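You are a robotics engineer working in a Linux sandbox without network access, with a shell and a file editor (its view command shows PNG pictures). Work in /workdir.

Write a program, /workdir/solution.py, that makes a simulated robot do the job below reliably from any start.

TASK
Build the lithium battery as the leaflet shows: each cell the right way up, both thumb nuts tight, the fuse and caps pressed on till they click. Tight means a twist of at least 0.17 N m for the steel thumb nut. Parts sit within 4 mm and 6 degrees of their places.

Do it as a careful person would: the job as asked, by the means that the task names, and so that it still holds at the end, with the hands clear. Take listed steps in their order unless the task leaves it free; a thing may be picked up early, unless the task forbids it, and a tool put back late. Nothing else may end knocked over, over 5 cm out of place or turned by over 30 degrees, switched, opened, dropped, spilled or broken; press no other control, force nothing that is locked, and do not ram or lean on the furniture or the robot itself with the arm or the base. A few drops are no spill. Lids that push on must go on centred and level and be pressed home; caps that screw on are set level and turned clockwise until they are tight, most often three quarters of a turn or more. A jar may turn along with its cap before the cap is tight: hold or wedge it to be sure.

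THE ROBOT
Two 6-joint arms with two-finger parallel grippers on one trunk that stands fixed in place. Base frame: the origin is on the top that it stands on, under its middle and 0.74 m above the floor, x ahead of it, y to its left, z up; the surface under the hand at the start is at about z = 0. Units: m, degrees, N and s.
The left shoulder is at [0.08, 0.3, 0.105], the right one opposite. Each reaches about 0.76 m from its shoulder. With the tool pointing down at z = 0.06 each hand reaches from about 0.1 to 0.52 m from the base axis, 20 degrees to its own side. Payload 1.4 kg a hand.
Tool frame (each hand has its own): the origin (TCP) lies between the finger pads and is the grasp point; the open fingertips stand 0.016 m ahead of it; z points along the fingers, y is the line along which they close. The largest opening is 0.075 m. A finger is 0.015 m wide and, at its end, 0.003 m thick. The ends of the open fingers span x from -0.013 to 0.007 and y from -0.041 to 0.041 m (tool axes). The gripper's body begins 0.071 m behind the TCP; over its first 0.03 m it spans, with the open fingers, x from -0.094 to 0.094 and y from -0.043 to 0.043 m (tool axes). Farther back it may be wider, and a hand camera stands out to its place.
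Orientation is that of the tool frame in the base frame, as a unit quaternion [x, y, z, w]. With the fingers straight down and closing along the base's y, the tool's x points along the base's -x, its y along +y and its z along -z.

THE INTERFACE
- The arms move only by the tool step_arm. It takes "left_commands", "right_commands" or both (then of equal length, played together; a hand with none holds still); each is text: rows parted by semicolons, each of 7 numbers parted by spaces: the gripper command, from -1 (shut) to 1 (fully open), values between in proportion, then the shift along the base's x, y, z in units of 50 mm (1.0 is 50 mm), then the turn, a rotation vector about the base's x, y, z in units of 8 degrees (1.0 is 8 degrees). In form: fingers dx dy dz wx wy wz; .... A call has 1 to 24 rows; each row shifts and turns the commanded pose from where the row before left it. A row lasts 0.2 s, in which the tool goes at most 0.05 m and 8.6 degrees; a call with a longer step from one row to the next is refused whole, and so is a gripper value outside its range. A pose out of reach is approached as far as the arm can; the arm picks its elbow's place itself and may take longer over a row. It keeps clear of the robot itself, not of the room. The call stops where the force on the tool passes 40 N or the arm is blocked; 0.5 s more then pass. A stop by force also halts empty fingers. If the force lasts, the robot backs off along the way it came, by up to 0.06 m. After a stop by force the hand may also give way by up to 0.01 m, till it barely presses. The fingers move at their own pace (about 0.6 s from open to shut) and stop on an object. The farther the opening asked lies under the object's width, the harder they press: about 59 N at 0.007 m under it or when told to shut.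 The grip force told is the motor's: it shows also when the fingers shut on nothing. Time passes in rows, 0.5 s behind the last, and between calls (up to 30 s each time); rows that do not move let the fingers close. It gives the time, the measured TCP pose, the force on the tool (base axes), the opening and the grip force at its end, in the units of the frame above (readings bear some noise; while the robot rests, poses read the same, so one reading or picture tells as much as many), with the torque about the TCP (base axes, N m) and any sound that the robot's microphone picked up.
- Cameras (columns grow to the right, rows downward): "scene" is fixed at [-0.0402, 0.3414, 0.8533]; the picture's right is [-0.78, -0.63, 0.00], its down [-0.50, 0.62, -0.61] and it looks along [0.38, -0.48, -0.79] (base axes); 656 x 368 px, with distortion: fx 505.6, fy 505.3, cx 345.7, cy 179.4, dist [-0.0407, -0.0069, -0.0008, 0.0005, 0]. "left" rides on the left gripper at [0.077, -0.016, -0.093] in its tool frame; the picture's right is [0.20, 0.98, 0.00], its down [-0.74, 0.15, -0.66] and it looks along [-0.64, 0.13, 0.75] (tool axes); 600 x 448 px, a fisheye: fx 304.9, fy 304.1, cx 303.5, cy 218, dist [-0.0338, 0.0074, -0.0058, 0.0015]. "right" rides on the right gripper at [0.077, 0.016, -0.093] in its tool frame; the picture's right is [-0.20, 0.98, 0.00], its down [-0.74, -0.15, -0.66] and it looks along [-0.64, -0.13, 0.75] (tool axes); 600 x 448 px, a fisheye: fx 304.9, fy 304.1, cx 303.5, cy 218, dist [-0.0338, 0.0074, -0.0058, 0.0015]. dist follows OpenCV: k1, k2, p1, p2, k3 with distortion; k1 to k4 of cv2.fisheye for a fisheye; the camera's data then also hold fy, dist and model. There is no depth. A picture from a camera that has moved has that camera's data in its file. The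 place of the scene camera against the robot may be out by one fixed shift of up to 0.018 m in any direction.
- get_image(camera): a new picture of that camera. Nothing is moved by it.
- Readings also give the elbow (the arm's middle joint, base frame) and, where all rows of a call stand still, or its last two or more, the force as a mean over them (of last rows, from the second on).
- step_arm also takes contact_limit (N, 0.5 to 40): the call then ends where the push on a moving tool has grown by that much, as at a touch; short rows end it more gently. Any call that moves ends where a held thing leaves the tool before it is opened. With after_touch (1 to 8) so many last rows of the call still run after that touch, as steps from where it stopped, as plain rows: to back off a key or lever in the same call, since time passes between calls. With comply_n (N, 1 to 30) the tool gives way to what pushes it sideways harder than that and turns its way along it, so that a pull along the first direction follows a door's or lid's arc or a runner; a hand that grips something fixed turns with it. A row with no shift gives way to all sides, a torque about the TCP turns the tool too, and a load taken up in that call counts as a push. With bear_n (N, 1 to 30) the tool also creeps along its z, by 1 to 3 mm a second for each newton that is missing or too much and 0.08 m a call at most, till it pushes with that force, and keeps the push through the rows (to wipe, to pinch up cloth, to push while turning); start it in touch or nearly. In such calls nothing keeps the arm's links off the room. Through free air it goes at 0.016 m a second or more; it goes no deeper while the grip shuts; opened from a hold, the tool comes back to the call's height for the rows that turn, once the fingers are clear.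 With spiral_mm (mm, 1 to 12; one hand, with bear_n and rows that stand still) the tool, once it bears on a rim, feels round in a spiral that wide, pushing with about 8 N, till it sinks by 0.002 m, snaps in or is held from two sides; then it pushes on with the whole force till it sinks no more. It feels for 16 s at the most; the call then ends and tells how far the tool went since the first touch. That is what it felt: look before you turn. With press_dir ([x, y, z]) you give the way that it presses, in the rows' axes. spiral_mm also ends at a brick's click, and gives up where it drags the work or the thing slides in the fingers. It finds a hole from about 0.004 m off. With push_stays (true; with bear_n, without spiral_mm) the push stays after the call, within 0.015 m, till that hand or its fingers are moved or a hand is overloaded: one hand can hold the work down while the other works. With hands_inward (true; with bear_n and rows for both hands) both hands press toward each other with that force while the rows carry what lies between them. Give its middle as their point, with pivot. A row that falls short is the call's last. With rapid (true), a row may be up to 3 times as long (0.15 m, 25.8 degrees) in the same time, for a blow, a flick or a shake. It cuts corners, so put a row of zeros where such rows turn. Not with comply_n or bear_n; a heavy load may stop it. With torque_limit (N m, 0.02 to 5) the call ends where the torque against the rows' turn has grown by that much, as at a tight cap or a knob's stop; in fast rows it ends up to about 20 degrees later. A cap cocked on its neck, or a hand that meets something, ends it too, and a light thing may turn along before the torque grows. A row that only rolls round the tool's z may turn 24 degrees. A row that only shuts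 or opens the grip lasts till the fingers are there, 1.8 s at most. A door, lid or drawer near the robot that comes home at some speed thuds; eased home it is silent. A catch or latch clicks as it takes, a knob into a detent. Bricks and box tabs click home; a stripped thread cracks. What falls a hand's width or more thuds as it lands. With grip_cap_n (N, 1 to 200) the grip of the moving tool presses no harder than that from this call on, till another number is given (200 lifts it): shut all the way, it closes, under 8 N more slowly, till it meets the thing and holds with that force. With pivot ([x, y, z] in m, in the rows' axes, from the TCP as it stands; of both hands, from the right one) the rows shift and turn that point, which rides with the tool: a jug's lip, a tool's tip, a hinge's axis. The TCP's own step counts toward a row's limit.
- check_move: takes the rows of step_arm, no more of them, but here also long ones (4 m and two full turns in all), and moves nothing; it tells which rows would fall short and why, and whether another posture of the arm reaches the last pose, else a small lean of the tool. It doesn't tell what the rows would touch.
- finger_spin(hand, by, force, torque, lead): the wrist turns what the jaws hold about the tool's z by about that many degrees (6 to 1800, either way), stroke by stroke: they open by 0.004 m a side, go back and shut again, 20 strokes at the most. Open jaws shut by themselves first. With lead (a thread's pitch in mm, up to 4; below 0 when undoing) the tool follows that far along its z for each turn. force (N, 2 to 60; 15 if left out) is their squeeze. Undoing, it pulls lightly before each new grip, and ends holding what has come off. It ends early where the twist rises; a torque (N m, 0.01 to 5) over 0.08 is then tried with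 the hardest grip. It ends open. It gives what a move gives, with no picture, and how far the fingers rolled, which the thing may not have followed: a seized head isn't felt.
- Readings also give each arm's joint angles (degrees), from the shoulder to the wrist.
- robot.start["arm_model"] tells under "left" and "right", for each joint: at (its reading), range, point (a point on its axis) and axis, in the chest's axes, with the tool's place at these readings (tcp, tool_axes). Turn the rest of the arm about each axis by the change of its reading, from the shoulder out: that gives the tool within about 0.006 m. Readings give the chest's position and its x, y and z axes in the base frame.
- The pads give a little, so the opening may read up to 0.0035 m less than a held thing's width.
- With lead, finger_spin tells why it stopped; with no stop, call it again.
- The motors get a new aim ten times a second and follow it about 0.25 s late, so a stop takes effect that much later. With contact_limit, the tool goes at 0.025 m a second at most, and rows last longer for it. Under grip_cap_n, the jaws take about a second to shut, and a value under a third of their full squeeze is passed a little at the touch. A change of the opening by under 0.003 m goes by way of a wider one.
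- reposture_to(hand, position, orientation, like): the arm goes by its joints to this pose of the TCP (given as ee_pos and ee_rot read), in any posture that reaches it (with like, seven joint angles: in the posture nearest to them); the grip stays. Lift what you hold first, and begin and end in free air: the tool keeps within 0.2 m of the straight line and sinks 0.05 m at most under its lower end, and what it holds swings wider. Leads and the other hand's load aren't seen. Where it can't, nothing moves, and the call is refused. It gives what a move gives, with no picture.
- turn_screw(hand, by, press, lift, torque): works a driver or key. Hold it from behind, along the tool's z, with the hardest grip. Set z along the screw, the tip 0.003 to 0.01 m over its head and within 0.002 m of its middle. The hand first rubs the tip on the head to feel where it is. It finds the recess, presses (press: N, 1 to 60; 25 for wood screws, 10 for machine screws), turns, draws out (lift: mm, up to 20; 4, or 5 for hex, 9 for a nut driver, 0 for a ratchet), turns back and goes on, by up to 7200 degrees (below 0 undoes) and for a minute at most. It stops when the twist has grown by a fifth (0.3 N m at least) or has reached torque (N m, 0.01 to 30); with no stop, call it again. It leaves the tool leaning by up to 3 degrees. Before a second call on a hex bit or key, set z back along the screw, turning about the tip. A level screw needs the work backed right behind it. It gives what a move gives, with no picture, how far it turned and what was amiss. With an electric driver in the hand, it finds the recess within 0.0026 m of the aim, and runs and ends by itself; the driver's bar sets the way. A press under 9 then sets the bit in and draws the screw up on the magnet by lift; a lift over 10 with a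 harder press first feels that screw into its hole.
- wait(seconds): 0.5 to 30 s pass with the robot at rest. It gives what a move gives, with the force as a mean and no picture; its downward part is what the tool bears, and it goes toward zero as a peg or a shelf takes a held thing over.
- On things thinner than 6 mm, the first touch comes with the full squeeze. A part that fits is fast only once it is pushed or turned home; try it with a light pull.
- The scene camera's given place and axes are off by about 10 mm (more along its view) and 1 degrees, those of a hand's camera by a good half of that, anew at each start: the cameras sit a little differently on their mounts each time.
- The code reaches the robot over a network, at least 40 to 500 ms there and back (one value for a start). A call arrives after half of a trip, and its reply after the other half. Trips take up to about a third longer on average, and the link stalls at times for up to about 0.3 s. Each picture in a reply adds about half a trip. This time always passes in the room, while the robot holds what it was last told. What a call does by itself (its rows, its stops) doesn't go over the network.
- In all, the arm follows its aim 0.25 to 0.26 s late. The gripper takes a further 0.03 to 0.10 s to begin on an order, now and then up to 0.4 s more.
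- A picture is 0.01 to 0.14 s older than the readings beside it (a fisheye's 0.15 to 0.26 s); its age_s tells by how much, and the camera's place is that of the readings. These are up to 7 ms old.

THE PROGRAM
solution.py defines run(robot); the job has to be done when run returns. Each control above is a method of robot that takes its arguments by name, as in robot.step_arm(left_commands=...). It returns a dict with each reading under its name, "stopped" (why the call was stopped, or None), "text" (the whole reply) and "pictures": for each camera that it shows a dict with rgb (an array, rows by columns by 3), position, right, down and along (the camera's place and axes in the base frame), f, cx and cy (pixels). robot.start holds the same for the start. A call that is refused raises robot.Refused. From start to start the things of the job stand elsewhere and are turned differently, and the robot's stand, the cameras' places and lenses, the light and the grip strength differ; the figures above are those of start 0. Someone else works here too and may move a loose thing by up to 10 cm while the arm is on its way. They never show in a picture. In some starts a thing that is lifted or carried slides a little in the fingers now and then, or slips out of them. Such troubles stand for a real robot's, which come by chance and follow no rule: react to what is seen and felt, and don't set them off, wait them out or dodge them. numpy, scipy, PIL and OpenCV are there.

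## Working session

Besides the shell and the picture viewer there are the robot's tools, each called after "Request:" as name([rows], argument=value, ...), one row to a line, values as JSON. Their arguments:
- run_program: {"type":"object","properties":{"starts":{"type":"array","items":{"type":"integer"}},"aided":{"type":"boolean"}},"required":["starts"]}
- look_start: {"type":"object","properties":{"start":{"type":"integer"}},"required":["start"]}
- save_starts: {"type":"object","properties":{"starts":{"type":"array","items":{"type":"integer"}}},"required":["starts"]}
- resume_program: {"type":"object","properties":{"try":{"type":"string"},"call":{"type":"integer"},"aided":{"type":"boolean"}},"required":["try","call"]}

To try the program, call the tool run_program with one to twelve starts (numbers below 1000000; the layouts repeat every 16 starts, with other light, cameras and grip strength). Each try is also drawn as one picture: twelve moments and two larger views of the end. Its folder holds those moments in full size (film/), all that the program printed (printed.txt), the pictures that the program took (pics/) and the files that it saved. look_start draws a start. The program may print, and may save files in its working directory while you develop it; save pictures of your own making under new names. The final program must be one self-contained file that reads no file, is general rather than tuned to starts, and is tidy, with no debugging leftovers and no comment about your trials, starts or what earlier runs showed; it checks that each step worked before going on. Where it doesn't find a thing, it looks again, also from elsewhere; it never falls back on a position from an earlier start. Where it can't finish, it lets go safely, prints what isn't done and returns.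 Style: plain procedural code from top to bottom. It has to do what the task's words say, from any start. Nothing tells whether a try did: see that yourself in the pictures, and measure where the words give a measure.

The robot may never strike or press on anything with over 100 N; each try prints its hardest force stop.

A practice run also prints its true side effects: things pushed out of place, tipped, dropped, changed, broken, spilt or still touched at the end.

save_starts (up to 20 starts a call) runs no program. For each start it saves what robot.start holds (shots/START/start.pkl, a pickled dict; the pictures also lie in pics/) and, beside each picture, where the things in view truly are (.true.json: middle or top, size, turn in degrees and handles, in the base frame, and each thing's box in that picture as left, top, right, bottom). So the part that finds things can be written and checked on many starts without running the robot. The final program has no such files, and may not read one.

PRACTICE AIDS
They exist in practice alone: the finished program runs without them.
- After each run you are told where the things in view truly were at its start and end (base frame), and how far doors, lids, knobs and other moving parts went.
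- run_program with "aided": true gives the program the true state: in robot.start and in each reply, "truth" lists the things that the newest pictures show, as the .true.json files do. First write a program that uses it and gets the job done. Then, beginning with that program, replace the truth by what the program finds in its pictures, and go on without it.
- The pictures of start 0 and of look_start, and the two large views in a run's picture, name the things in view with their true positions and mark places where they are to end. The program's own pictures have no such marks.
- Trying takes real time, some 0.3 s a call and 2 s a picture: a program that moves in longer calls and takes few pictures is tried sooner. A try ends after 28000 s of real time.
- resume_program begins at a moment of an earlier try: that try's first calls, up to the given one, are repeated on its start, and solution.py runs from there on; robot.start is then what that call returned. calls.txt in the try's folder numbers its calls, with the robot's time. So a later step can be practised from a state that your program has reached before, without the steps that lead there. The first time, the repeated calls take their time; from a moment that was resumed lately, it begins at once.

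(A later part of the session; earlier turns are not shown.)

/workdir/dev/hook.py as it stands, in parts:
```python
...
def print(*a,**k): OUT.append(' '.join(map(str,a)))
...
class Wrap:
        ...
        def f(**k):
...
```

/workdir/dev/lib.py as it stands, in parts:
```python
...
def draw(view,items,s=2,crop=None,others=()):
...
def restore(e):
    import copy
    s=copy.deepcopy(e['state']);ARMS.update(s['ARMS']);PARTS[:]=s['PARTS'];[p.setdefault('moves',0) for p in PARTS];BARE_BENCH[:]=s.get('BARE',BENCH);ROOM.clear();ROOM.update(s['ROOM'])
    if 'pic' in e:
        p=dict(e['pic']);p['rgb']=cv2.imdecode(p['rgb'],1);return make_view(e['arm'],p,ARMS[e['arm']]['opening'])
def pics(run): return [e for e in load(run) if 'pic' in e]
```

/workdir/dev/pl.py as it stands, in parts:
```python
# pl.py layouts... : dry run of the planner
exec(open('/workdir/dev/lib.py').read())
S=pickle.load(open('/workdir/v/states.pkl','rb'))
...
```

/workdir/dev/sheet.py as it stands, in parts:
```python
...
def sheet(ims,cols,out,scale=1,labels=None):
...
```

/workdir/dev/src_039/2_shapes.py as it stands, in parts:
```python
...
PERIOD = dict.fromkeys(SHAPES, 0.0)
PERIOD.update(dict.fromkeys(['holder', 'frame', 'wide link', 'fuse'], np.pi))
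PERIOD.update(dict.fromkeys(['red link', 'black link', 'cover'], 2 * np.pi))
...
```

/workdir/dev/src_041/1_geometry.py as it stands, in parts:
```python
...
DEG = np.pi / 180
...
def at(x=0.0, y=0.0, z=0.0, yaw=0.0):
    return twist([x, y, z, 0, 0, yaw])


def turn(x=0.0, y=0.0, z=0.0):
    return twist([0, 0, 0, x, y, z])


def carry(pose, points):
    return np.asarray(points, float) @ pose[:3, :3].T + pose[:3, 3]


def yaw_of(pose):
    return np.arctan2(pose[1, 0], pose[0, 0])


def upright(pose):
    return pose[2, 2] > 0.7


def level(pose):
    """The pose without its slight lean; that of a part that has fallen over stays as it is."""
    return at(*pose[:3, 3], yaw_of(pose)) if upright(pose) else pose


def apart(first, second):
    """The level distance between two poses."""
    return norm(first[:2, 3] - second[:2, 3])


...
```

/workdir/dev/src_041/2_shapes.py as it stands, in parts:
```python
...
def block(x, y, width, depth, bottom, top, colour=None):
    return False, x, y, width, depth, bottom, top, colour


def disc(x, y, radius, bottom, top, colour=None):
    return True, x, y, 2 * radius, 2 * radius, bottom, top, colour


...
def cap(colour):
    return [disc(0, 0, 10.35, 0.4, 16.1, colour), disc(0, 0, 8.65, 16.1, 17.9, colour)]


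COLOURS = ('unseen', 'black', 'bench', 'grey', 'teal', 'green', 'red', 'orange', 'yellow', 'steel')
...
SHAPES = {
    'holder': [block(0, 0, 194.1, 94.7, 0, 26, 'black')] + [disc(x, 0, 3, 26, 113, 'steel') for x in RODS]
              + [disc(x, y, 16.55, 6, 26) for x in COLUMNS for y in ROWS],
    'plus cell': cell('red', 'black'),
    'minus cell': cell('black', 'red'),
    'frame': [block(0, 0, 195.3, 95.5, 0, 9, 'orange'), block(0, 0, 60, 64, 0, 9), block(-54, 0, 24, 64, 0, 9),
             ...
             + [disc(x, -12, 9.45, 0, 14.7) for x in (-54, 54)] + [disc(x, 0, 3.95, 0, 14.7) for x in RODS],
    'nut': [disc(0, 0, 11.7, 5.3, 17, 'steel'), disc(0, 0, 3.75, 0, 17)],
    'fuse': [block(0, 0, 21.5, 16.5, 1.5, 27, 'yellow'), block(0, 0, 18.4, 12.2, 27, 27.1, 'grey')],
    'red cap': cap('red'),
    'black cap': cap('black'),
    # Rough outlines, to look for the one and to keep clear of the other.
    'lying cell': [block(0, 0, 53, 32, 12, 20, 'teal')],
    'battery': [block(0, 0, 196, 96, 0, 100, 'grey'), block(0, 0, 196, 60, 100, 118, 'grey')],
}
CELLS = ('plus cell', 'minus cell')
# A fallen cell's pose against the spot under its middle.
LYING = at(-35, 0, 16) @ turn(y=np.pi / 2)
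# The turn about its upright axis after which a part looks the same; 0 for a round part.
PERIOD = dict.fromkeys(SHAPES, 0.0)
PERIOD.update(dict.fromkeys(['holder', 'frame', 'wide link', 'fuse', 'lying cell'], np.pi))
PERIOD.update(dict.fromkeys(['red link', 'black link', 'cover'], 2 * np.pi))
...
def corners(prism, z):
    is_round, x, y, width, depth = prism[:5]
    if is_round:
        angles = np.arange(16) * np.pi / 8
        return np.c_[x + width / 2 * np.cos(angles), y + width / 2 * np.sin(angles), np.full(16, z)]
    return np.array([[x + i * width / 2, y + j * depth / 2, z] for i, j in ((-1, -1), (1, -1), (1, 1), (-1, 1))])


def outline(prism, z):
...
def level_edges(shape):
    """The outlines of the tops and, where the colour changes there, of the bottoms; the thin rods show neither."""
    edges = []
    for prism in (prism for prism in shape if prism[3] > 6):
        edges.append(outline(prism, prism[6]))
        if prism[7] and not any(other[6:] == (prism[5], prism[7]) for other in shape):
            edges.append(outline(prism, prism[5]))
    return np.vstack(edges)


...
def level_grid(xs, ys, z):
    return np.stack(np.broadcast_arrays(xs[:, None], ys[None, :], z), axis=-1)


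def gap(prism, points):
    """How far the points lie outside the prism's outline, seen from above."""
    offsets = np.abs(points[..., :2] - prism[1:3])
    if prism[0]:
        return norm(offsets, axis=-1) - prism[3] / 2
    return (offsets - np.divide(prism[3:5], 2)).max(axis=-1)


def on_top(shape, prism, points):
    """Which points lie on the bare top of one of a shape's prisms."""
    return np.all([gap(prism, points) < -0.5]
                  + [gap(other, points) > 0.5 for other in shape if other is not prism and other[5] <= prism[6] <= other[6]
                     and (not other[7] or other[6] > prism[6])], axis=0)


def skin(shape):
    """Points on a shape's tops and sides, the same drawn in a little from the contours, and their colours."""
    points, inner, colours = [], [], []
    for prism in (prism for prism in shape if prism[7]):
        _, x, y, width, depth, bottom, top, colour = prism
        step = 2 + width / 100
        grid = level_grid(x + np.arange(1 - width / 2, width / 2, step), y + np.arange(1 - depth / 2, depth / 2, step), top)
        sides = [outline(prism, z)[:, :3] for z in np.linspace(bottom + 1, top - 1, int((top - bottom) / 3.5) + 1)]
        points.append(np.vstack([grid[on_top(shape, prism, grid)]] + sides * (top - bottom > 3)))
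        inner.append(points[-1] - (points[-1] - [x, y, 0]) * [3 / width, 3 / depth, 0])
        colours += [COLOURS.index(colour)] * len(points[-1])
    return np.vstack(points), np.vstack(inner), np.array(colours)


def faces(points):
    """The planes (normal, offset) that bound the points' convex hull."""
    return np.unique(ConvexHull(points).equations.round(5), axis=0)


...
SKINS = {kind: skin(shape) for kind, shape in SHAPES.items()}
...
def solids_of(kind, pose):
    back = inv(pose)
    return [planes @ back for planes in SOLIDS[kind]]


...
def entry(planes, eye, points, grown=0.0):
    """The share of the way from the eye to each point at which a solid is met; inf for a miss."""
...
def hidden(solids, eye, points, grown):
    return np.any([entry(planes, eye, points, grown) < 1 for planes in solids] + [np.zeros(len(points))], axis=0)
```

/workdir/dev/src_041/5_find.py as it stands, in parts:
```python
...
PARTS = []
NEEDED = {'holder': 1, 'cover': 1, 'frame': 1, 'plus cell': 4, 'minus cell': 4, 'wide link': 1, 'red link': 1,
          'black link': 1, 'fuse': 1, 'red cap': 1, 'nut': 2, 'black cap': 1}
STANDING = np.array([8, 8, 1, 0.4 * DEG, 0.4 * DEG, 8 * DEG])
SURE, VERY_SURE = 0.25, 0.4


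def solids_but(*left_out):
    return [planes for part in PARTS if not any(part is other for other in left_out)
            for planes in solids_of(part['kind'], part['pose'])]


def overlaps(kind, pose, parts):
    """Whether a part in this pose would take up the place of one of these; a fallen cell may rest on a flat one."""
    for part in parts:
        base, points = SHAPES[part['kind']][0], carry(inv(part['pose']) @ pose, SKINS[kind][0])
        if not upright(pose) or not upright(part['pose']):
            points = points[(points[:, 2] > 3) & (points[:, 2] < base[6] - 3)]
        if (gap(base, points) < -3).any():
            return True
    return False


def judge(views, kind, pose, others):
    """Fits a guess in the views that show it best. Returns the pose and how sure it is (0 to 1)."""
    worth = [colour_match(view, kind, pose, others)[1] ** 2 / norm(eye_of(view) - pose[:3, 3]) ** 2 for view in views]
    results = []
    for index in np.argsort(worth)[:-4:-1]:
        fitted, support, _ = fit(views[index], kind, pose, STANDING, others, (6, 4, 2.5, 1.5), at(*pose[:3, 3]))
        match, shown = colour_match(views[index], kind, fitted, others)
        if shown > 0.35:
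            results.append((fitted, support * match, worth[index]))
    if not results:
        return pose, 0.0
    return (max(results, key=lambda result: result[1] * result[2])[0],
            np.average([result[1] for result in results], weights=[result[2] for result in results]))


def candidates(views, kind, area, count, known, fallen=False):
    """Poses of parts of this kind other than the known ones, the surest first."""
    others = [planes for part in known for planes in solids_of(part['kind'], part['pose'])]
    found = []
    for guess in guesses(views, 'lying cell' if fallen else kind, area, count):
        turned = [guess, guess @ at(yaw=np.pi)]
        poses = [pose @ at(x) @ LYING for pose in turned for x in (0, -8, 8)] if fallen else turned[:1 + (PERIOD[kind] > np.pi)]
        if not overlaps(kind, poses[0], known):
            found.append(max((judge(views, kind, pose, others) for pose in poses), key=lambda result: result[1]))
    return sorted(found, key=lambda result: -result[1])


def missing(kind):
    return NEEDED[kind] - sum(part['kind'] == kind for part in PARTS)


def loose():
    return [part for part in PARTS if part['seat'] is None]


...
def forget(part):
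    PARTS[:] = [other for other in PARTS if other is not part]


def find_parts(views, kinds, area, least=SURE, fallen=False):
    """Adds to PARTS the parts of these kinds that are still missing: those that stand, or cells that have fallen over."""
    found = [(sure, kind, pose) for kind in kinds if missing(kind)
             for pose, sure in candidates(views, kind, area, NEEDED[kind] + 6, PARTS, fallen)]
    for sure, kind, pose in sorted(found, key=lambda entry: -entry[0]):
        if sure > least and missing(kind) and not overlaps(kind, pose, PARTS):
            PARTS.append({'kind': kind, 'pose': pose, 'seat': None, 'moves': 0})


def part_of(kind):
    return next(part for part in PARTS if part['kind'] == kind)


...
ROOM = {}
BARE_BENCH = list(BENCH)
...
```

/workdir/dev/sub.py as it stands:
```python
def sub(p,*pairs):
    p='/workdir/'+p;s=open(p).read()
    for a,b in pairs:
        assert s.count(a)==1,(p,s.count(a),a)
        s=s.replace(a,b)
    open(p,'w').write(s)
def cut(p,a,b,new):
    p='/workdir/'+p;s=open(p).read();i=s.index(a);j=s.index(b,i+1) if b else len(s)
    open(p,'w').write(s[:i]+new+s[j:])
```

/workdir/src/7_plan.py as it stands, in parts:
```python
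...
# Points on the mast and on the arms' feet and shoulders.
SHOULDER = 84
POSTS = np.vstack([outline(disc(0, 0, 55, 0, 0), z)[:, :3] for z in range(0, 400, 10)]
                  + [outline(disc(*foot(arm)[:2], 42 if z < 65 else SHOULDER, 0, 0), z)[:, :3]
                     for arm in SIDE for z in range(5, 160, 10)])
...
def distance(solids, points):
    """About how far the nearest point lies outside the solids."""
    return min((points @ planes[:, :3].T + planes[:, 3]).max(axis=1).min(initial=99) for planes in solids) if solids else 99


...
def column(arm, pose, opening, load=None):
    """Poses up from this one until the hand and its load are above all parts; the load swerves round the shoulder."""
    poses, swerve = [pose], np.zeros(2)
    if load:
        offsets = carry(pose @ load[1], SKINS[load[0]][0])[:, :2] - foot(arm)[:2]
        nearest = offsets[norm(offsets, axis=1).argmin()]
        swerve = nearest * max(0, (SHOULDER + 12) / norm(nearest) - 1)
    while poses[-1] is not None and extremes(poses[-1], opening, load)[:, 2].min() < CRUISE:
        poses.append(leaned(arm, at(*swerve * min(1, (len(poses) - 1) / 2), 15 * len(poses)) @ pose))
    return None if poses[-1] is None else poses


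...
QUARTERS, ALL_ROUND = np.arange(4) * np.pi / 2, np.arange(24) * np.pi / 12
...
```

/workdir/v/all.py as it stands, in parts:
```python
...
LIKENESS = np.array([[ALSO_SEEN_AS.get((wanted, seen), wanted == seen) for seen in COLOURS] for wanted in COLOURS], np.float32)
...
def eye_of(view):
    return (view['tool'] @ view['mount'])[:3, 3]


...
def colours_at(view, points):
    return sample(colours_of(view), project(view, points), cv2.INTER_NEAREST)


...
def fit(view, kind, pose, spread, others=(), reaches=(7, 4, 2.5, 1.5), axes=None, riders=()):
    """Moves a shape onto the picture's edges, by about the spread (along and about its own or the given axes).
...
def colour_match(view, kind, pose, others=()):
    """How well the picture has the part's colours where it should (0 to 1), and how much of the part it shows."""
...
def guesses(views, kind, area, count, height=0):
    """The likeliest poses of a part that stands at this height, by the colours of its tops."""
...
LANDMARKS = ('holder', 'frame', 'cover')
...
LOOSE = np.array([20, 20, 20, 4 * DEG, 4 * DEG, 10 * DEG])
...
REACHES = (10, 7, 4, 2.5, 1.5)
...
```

View /workdir/v/a.png

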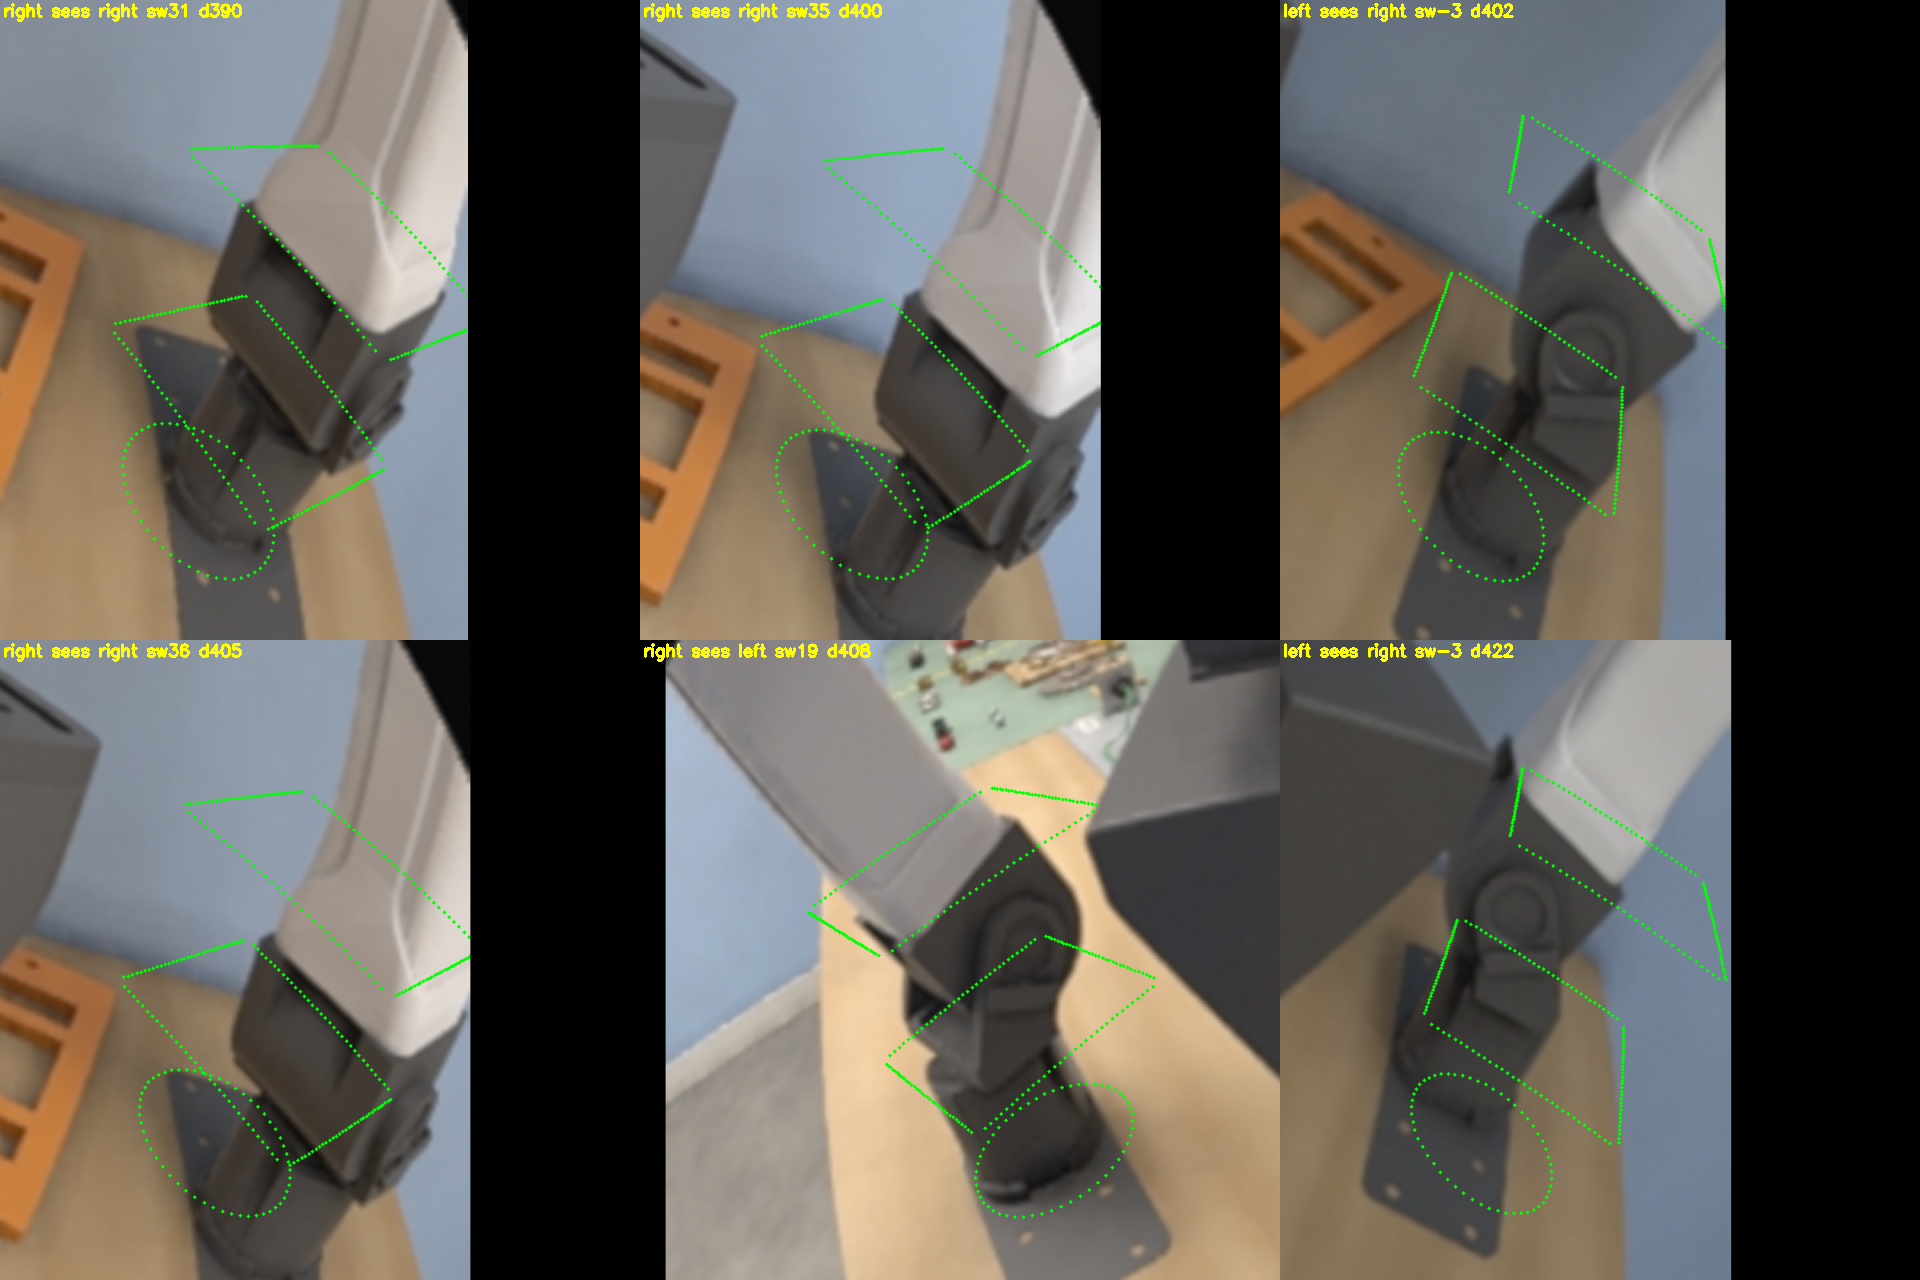

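```bash
cd /workdir; export OMP_NUM_THREADS=1; pkill -f dev/pl.py; cat > /tmp/e2.py <<'EOF'
exec(open('/workdir/dev/sub.py').read())
sub('src/7_plan.py',("SHOULDER = 84\n",""),("42 if z < 65 else SHOULDER","42 if z < 65 else 68"),("(SHOULDER + 12) / norm(nearest)","100 / norm(nearest)"))

# ---- geometry and shapes
sub('src/1_geometry.py',("    return pose[2, 2] > 0.7\n","    return pose[2, 2] > 0.85\n"),
('''    """The pose without its slight lean; that of a part that has fallen over stays as it is."""
    return at(*pose[:3, 3], yaw_of(pose)) if upright(pose) else pose
''','''    return at(*pose[:3, 3], yaw_of(pose))
'''))
sub('src/2_shapes.py',
("    return [disc(0, 0, 10.35, 0.4, 16.1, colour), disc(0, 0, 8.65, 16.1, 17.9, colour)]\n",
 "    return [disc(0, 0, 10.35, 0.4, 16.1, colour), disc(0, 0, 8.65, 16.1, 17.9, colour), disc(0, 0, 4.5, 0.4, 13)]\n"),
("    'nut': [disc(0, 0, 11.7, 5.3, 17, 'steel'), disc(0, 0, 3.75, 0, 17)],\n",
 "    'nut': [disc(0, 0, 11.7, 5.3, 17, 'steel'), disc(0, 0, 6.2, 0, 5.3, 'steel'), disc(0, 0, 3.75, 0, 17)],\n"),
("""    # Rough outlines, to look for the one and to keep clear of the other.
    'lying cell': [block(0, 0, 53, 32, 12, 20, 'teal')],
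""","""    # The rough outline of the finished work, to keep clear of.
"""),
("""CELLS = ('plus cell', 'minus cell')
# A fallen cell's pose against the spot under its middle.
LYING = at(-35, 0, 16) @ turn(y=np.pi / 2)
""","""# How a part can lie once it has fallen over: how far it then leans and to which of its own sides, in degrees.
FALLS = {'plus cell': [(90, 0), (180, 0)], 'red link': [(100, 0), (100, 180), (113, -90), (138, 90)],
         'nut': [(44, 0), (90, 0), (180, 0)], 'fuse': [(90, 0), (90, 90), (180, 0)], 'red cap': [(90, 0), (180, 0)]}
FALLS.update({'minus cell': FALLS['plus cell'], 'black link': FALLS['red link'], 'black cap': FALLS['red cap']})
"""),
("['holder', 'frame', 'wide link', 'fuse', 'lying cell']","['holder', 'frame', 'wide link', 'fuse']"),
('''    """The outlines of the tops and, where the colour changes there, of the bottoms; the thin rods show neither."""
    edges = []
    for prism in (prism for prism in shape if prism[3] > 6):
        edges.append(outline(prism, prism[6]))
        if prism[7] and not any(other[6:] == (prism[5], prism[7]) for other in shape):
            edges.append(outline(prism, prism[5]))
''','''    """The outlines of the tops and of those bottoms that stand out; the thin rods show neither."""
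    edges = []
    for prism in (prism for prism in shape if prism[3] > 6):
        edges.append(outline(prism, prism[6]))
        merged = any(other[6:] == (prism[5], prism[7]) and other[3] >= prism[3] for other in shape)
        if not merged and (prism[7] or shape[0][3] < 30):
            edges.append(outline(prism, prism[5]))
'''),
('''    """Points on a shape's tops and sides, the same drawn in a little from the contours, and their colours."""
    points, inner, colours = [], [], []
    for prism in (prism for prism in shape if prism[7]):
        _, x, y, width, depth, bottom, top, colour = prism
        step = 2 + width / 100
        grid = level_grid(x + np.arange(1 - width / 2, width / 2, step), y + np.arange(1 - depth / 2, depth / 2, step), top)
        sides = [outline(prism, z)[:, :3] for z in np.linspace(bottom + 1, top - 1, int((top - bottom) / 3.5) + 1)]
        points.append(np.vstack([grid[on_top(shape, prism, grid)]] + sides * (top - bottom > 3)))
''','''    """Points on a shape's faces, the same drawn in a little from the contours, and their colours."""
    points, inner, colours = [], [], []
    for prism in (prism for prism in shape if prism[7]):
        _, x, y, width, depth, bottom, top, colour = prism
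        step = 2 + width / 100
        grid = level_grid(x + np.arange(1 - width / 2, width / 2, step), y + np.arange(1 - depth / 2, depth / 2, step), top)
        under = grid[gap(prism, grid) < -0.5] - [0, 0, top - bottom]
        sides = [outline(prism, z)[:, :3] for z in np.linspace(bottom + 1, top - 1, int((top - bottom) / 3.5) + 1)]
        points.append(np.vstack([grid[on_top(shape, prism, grid)]] + sides * (top - bottom > 3)
                                + [under] * (bottom < 6 and shape[0][3] < 40)))
'''),
('''def faces(points):
''','''def hull(kind):
    return np.vstack([corners(prism, z) for prism in SHAPES[kind] for z in prism[5:7]])


def core(kind):
    """The bulkiest of a part's prisms."""
    return max((prism for prism in SHAPES[kind] if prism[7]), key=lambda prism: prism[3] * prism[4] * (prism[6] - prism[5]))


def middle_of(kind, pose):
    _, x, y, _, _, bottom, top, _ = core(kind)
    return carry(pose, [x, y, (bottom + top) / 2])


def lying(kind, lean, side):
    """The pose of a part that touches the bench with its middle over the origin and leans along x with this side down."""
    pose = turn(y=lean) @ at(yaw=-side)
    return at(*-middle_of(kind, pose)[:2], -carry(pose, hull(kind))[:, 2].min()) @ pose


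def faces(points):
'''))

# ---- finding
cut('src/5_find.py','def overlaps(','def missing(','''def overlaps(kind, pose, parts):
    """Whether a part in this pose would take up the place of one of these; one that isn't level may rest on another."""
    for part in parts:
        if min(pose[2, 2], part['pose'][2, 2]) > FLAT:
            taken = gap(SHAPES[part['kind']][0], carry(inv(part['pose']) @ pose, SKINS[kind][0])).min() < -3
        else:
            taken = distance(solids_of(part['kind'], part['pose']), middle_of(kind, pose)[None]) < min(core(kind)[3:5]) / 5
        if taken:
            return True
    return False


def judge(view, kind, pose, others, spread=STANDING, reaches=(6, 4, 2.5, 1.5)):
    """Fits a guess. Returns the pose, how sure it is (0 to 1) and how well the view shows it."""
    fitted, support, _ = fit(view, kind, pose, spread, others, reaches, at(*middle_of(kind, pose)))
    match, shown = colour_match(view, kind, fitted, others)
    return fitted, support * match * (shown > 0.35), (shown > 0.35) * shown ** 2 / norm(eye_of(view) - pose[:3, 3]) ** 2


def verdict(views, kind, pose, others):
    """Fits a guess in the views that show it best. Returns the pose and how sure it is."""
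    best = sorted(views, key=lambda view: -colour_match(view, kind, pose, others)[1] / norm(eye_of(view) - pose[:3, 3]))
    poses, sures, worths = zip(*[judge(view, kind, pose, others) for view in best[:3]])
    return poses[np.argmax(np.multiply(sures, worths))], np.dot(sures, worths) / (sum(worths) + 1e-12)


def solids_in(parts):
    return [planes for part in parts for planes in solids_of(part['kind'], part['pose'])]


def standing_finds(views, kind, area, known):
    """Poses of standing parts of this kind other than the known ones, each with how sure it is."""
    turns = [at(), at(yaw=np.pi)][:1 + (PERIOD[kind] > np.pi)]
    return [max((verdict(views, kind, guess @ turned, solids_in(known)) for turned in turns), key=lambda found: found[1])
            for guess in guesses(views, kind, area, NEEDED[kind] + 6) if not overlaps(kind, guess, known)]


def patches(view, kind, area, others):
    """Points just over the bench at which a part's main colour is seen and nothing known accounts for it."""
    _, _, _, width, _, _, _, colour = core(kind)
    grid = level_grid(*(np.arange(low, high, 2.0) for low, high in area), 10)
    coloured = LIKENESS[COLOURS.index(colour)][colours_at(view, grid)] == 1
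    coloured[coloured] = ~hidden(others + list(ROOM.values()), eye_of(view), grid[coloured], 1)
    inner, outer = (cv2.GaussianBlur(coloured.astype(np.float32), (0, 0), share * width) for share in (0.18, 0.45))
    merit = inner - outer
    peaks = (merit >= cv2.dilate(merit, np.ones((11, 11)))) & (merit > 0.12)
    return grid[peaks][np.argsort(-merit[peaks])][:4]


def fallen_finds(view, kind, area, known):
    """The same for parts that have fallen over or, if they are wide and flat, lie askew on something else."""
    eye, others, found = eye_of(view), solids_in(known), []
    if kind not in FALLS:
        starts = [guess @ at(yaw=yaw) for height in (0, 18) for guess in guesses([view], kind, area, 2, height)
                  for yaw in (0, np.pi)[:1 + (PERIOD[kind] > np.pi)]]
        found = [judge(view, kind, start, others, LOOSE * [1, 1, 1, 3, 3, 1], (20, 14, *REACHES))[:2] for start in starts]
        return [(pose, 0.8 * sure) for pose, sure in found if pose[2, 2] < FLAT and sure > 0.5]
    for patch, (lean, side) in itertools.product(patches(view, kind, area, others), FALLS[kind]):
        rest = lying(kind, lean * DEG, side * DEG)
        x, y, _ = eye + (patch - eye) * (eye[2] - middle_of(kind, rest)[2]) / (eye[2] - patch[2])
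        yaws = ALL_ROUND if lean < 180 or PERIOD[kind] else [0]
        tried = [judge(view, kind, at(x, y, 0, yaw) @ rest, others, reaches=(10, 6, 3)) for yaw in yaws]
        tried = [judge(view, kind, pose, others) for pose, _, _ in sorted(tried, key=lambda found: -found[1])[:3]]
        found.append(max(tried, key=lambda found: found[1])[:2])
    return found


''')
cut('src/5_find.py','def find_parts(','def part_of(','''def find_parts(views, kinds, area, fallen=False):
    """Adds to PARTS the parts of these kinds that are still missing, if wanted also fallen ones, and returns them."""
    found, known = [], len(PARTS)
    for kind in filter(missing, kinds):
        finds = standing_finds(views, kind, area, PARTS) + (fallen_finds(views[-1], kind, area, PARTS) if fallen else [])
        found += [(sure, kind, pose) for pose, sure in finds if sure > (VERY_SURE if kind in LANDMARKS else SURE)]
    for _, kind, pose in sorted(found, key=lambda entry: -entry[0]):
        if missing(kind) and not overlaps(kind, pose, PARTS):
            PARTS.append({'kind': kind, 'pose': pose, 'seat': None, 'moves': 0})
    return PARTS[known:]


''')
sub('src/5_find.py',("SURE, VERY_SURE = 0.25, 0.4\n","SURE, VERY_SURE = 0.25, 0.45\nFLAT = np.cos(3 * DEG)\n"))
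cut('src/5_find.py','def solids_but(','def overlaps(','''def solids_in(parts):
    return [planes for part in parts for planes in solids_of(part['kind'], part['pose'])]


def solids_but(*left_out):
    return solids_in(part for part in PARTS if not any(part is other for other in left_out))


''')
s=open('/workdir/src/5_find.py').read()
d="""def solids_in(parts):
    return [planes for part in parts for planes in solids_of(part['kind'], part['pose'])]


"""
i=s.rindex(d);s=s[:i]+s[i+len(d):];open('/workdir/src/5_find.py','w').write(s)
EOF
python3 /tmp/e2.py; cat > dev/f1.py <<'EOF'
# offline test of the fallen-part finder: run:call:kind
exec(open('/workdir/dev/lib.py').read())
ims=[];lab=[]
for a in sys.argv[1:]:
    r,cs,kind=a.split(':');P=pics(r);kind=kind.replace('_',' ')
    for c in cs.split(','):
        e=min(P,key=lambda e:abs(e['state']['calls']-int(c)));v=restore(e)
        if not missing(kind): forget(min((p for p in loose() if p['kind']==kind),key=lambda p:apart(p['pose'],v['tool'])))
        t=time.time();A=standing_finds([v],kind,BARE_BENCH,PARTS);B=fallen_finds(v,kind,BARE_BENCH,PARTS)
        F=sorted(A+B,key=lambda f:-f[1])
        print(r,e['state']['calls'],kind,'t%.1f'%(time.time()-t),' | '.join('%.2f L%.0f %s%s'%(s,np.arccos(np.clip(p[2,2],-1,1))/DEG,middle_of(kind,p)[:2].round().astype(int),'o'*overlaps(kind,p,PARTS)) for p,s in F[:5] if s>.1))
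        if F and F[0][1]>.15:
            im=draw(v,[(kind,F[0][0])],6,14,solids_in(PARTS))
            if im.size: ims.append(cv2.resize(im,(300,300)));lab.append('%s %.2f'%(e['state']['calls'],F[0][1]))
sheet(ims,6,'/workdir/v/a.png',1,lab)
EOF
python3 dev/f1.py 041_start79:400,402,406,410,412,421:red_link 041_start79:584,586,589,592,594,597,603:nut 041_start85:740,744,778,780,785,787:nut 041_start83:104:plus_cell 039_start67:209,211,213:plus_cell 039_start71:139,142:plus_cell
```

```text
041_start79 400 red link t3.5 0.59 L101 [ 212 -103] | 0.35 L101 [ 212 -103] | 0.29 L112 [ 211 -106] | 0.19 L137 [ 205 -111] | 0.12 L0 [ 207 -104]
041_start79 402 red link t3.3 0.53 L112 [ 208 -103] | 0.50 L100 [ 211 -103] | 0.30 L100 [ 211 -102] | 0.19 L138 [ 202 -113] | 0.15 L138 [ 244 -339]
041_start79 406 red link t3.4 0.70 L100 [216 -95] | 0.39 L100 [217 -95] | 0.39 L112 [214 -95] | 0.20 L138 [ 208 -102] | 0.10 L0 [212 -96]
041_start79 410 red link t0.6 
041_start79 412 red link t0.6 
041_start79 421 red link t1.9 0.45 L100 [ 210 -103] | 0.20 L100 [ 210 -103] | 0.18 L0 [ 210 -103] | 0.18 L0 [ 213 -103] | 0.16 L115 [ 211 -104]
041_start79 584 nut t2.0 0.63 L44 [ 541 -206] | 0.53 L44 [ 544 -481] | 0.49 L90 [ 542 -203] | 0.47 L90 [412 -38] | 0.44 L44 [412 -38]
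041_start79 586 nut t2.1 0.55 L44 [ 535 -330] | 0.50 L44 [ 164 -687] | 0.47 L90 [ 167 -687] | 0.47 L44 [ 541 -375] | 0.46 L44 [536 -91]
041_start79 589 nut t2.0 0.56 L44 [540 -88] | 0.46 L90 [542 -88] | 0.44 L44 [410 -36] | 0.43 L90 [259 -29] | 0.42 L44 [215  54]
041_start79 592 nut t2.0 0.58 L44 [541 -93] | 0.54 L44 [ 539 -308] | 0.47 L90 [413 -38] | 0.42 L44 [413 -38] | 0.41 L90 [539 -98]
041_start79 594 nut t2.1 0.54 L44 [ 546 -348] | 0.47 L44 [ 540 -367] | 0.43 L90 [544 -91] | 0.40 L44 [544 -91] | 0.39 L90 [ 526 -470]
041_start79 597 nut t2.1 0.49 L90 [414 -36] | 0.48 L44 [537 -89] | 0.46 L44 [ 538 -214] | 0.41 L44 [ 536 -151] | 0.39 L90 [538 -90]
041_start79 603 nut t2.2 0.63 L44 [ 540 -210] | 0.51 L44 [ 154 -698] | 0.45 L90 [ 535 -216] | 0.42 L44 [ 459 -691] | 0.39 L44 [ 540 -342]
041_start85 740 nut t2.3 0.66 L0 [ 209 -223] | 0.55 L90 [281 151] | 0.51 L44 [ 524 -428] | 0.49 L44 [532 -98] | 0.44 L90 [ 535 -104]
041_start85 744 nut t2.2 0.54 L0 [ 172 -134] | 0.46 L90 [280 148] | 0.41 L44 [ 173 -134] | 0.39 L44 [279 148] | 0.38 L44 [468 144]
041_start85 778 nut t2.3 0.57 L44 [530 -41] | 0.50 L0 [ 211 -226] | 0.49 L44 [ 525 -206] | 0.44 L90 [ 528 -201] | 0.44 L90 [535 -37]
041_start85 780 nut t1.2 0.39 L90 [ 213 -224] | 0.27 L44 [ 210 -225] | 0.26 L180 [ 213 -221] | 0.24 L0 [ 212 -227] | 0.24 L44 [  76 -228]
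041_start85 785 nut t2.3 0.54 L90 [219 149] | 0.51 L0 [ 211 -225] | 0.47 L44 [219 142] | 0.44 L44 [559 132] | 0.43 L44 [ 531 -262]
041_start85 787 nut t1.1 0.43 L90 [ 212 -227] | 0.41 L44 [ 212 -230] | 0.37 L0 [ 212 -229] | 0.36 L180 [ 213 -222] | 0.26 L44 [  76 -225]
041_start83 104 plus cell t0.7 0.46 L0 [378 186] | 0.29 L90 [524  61] | 0.12 L179 [511  61]
039_start67 209 plus cell t0.4 0.43 L90 [ 160 -116]
039_start67 211 plus cell t0.4 0.17 L90 [ 157 -111]
039_start67 213 plus cell t0.4 0.46 L89 [ 160 -116] | 0.10 L178 [ 156 -110]
039_start71 139 plus cell t1.1 0.54 L90 [322  98] | 0.43 L0 [265 -37] | 0.24 L90 [418  27] | 0.14 L180 [316  98] | 0.14 L180 [415  20]
039_start71 142 plus cell t0.4 0.26 L90 [419  26]
```

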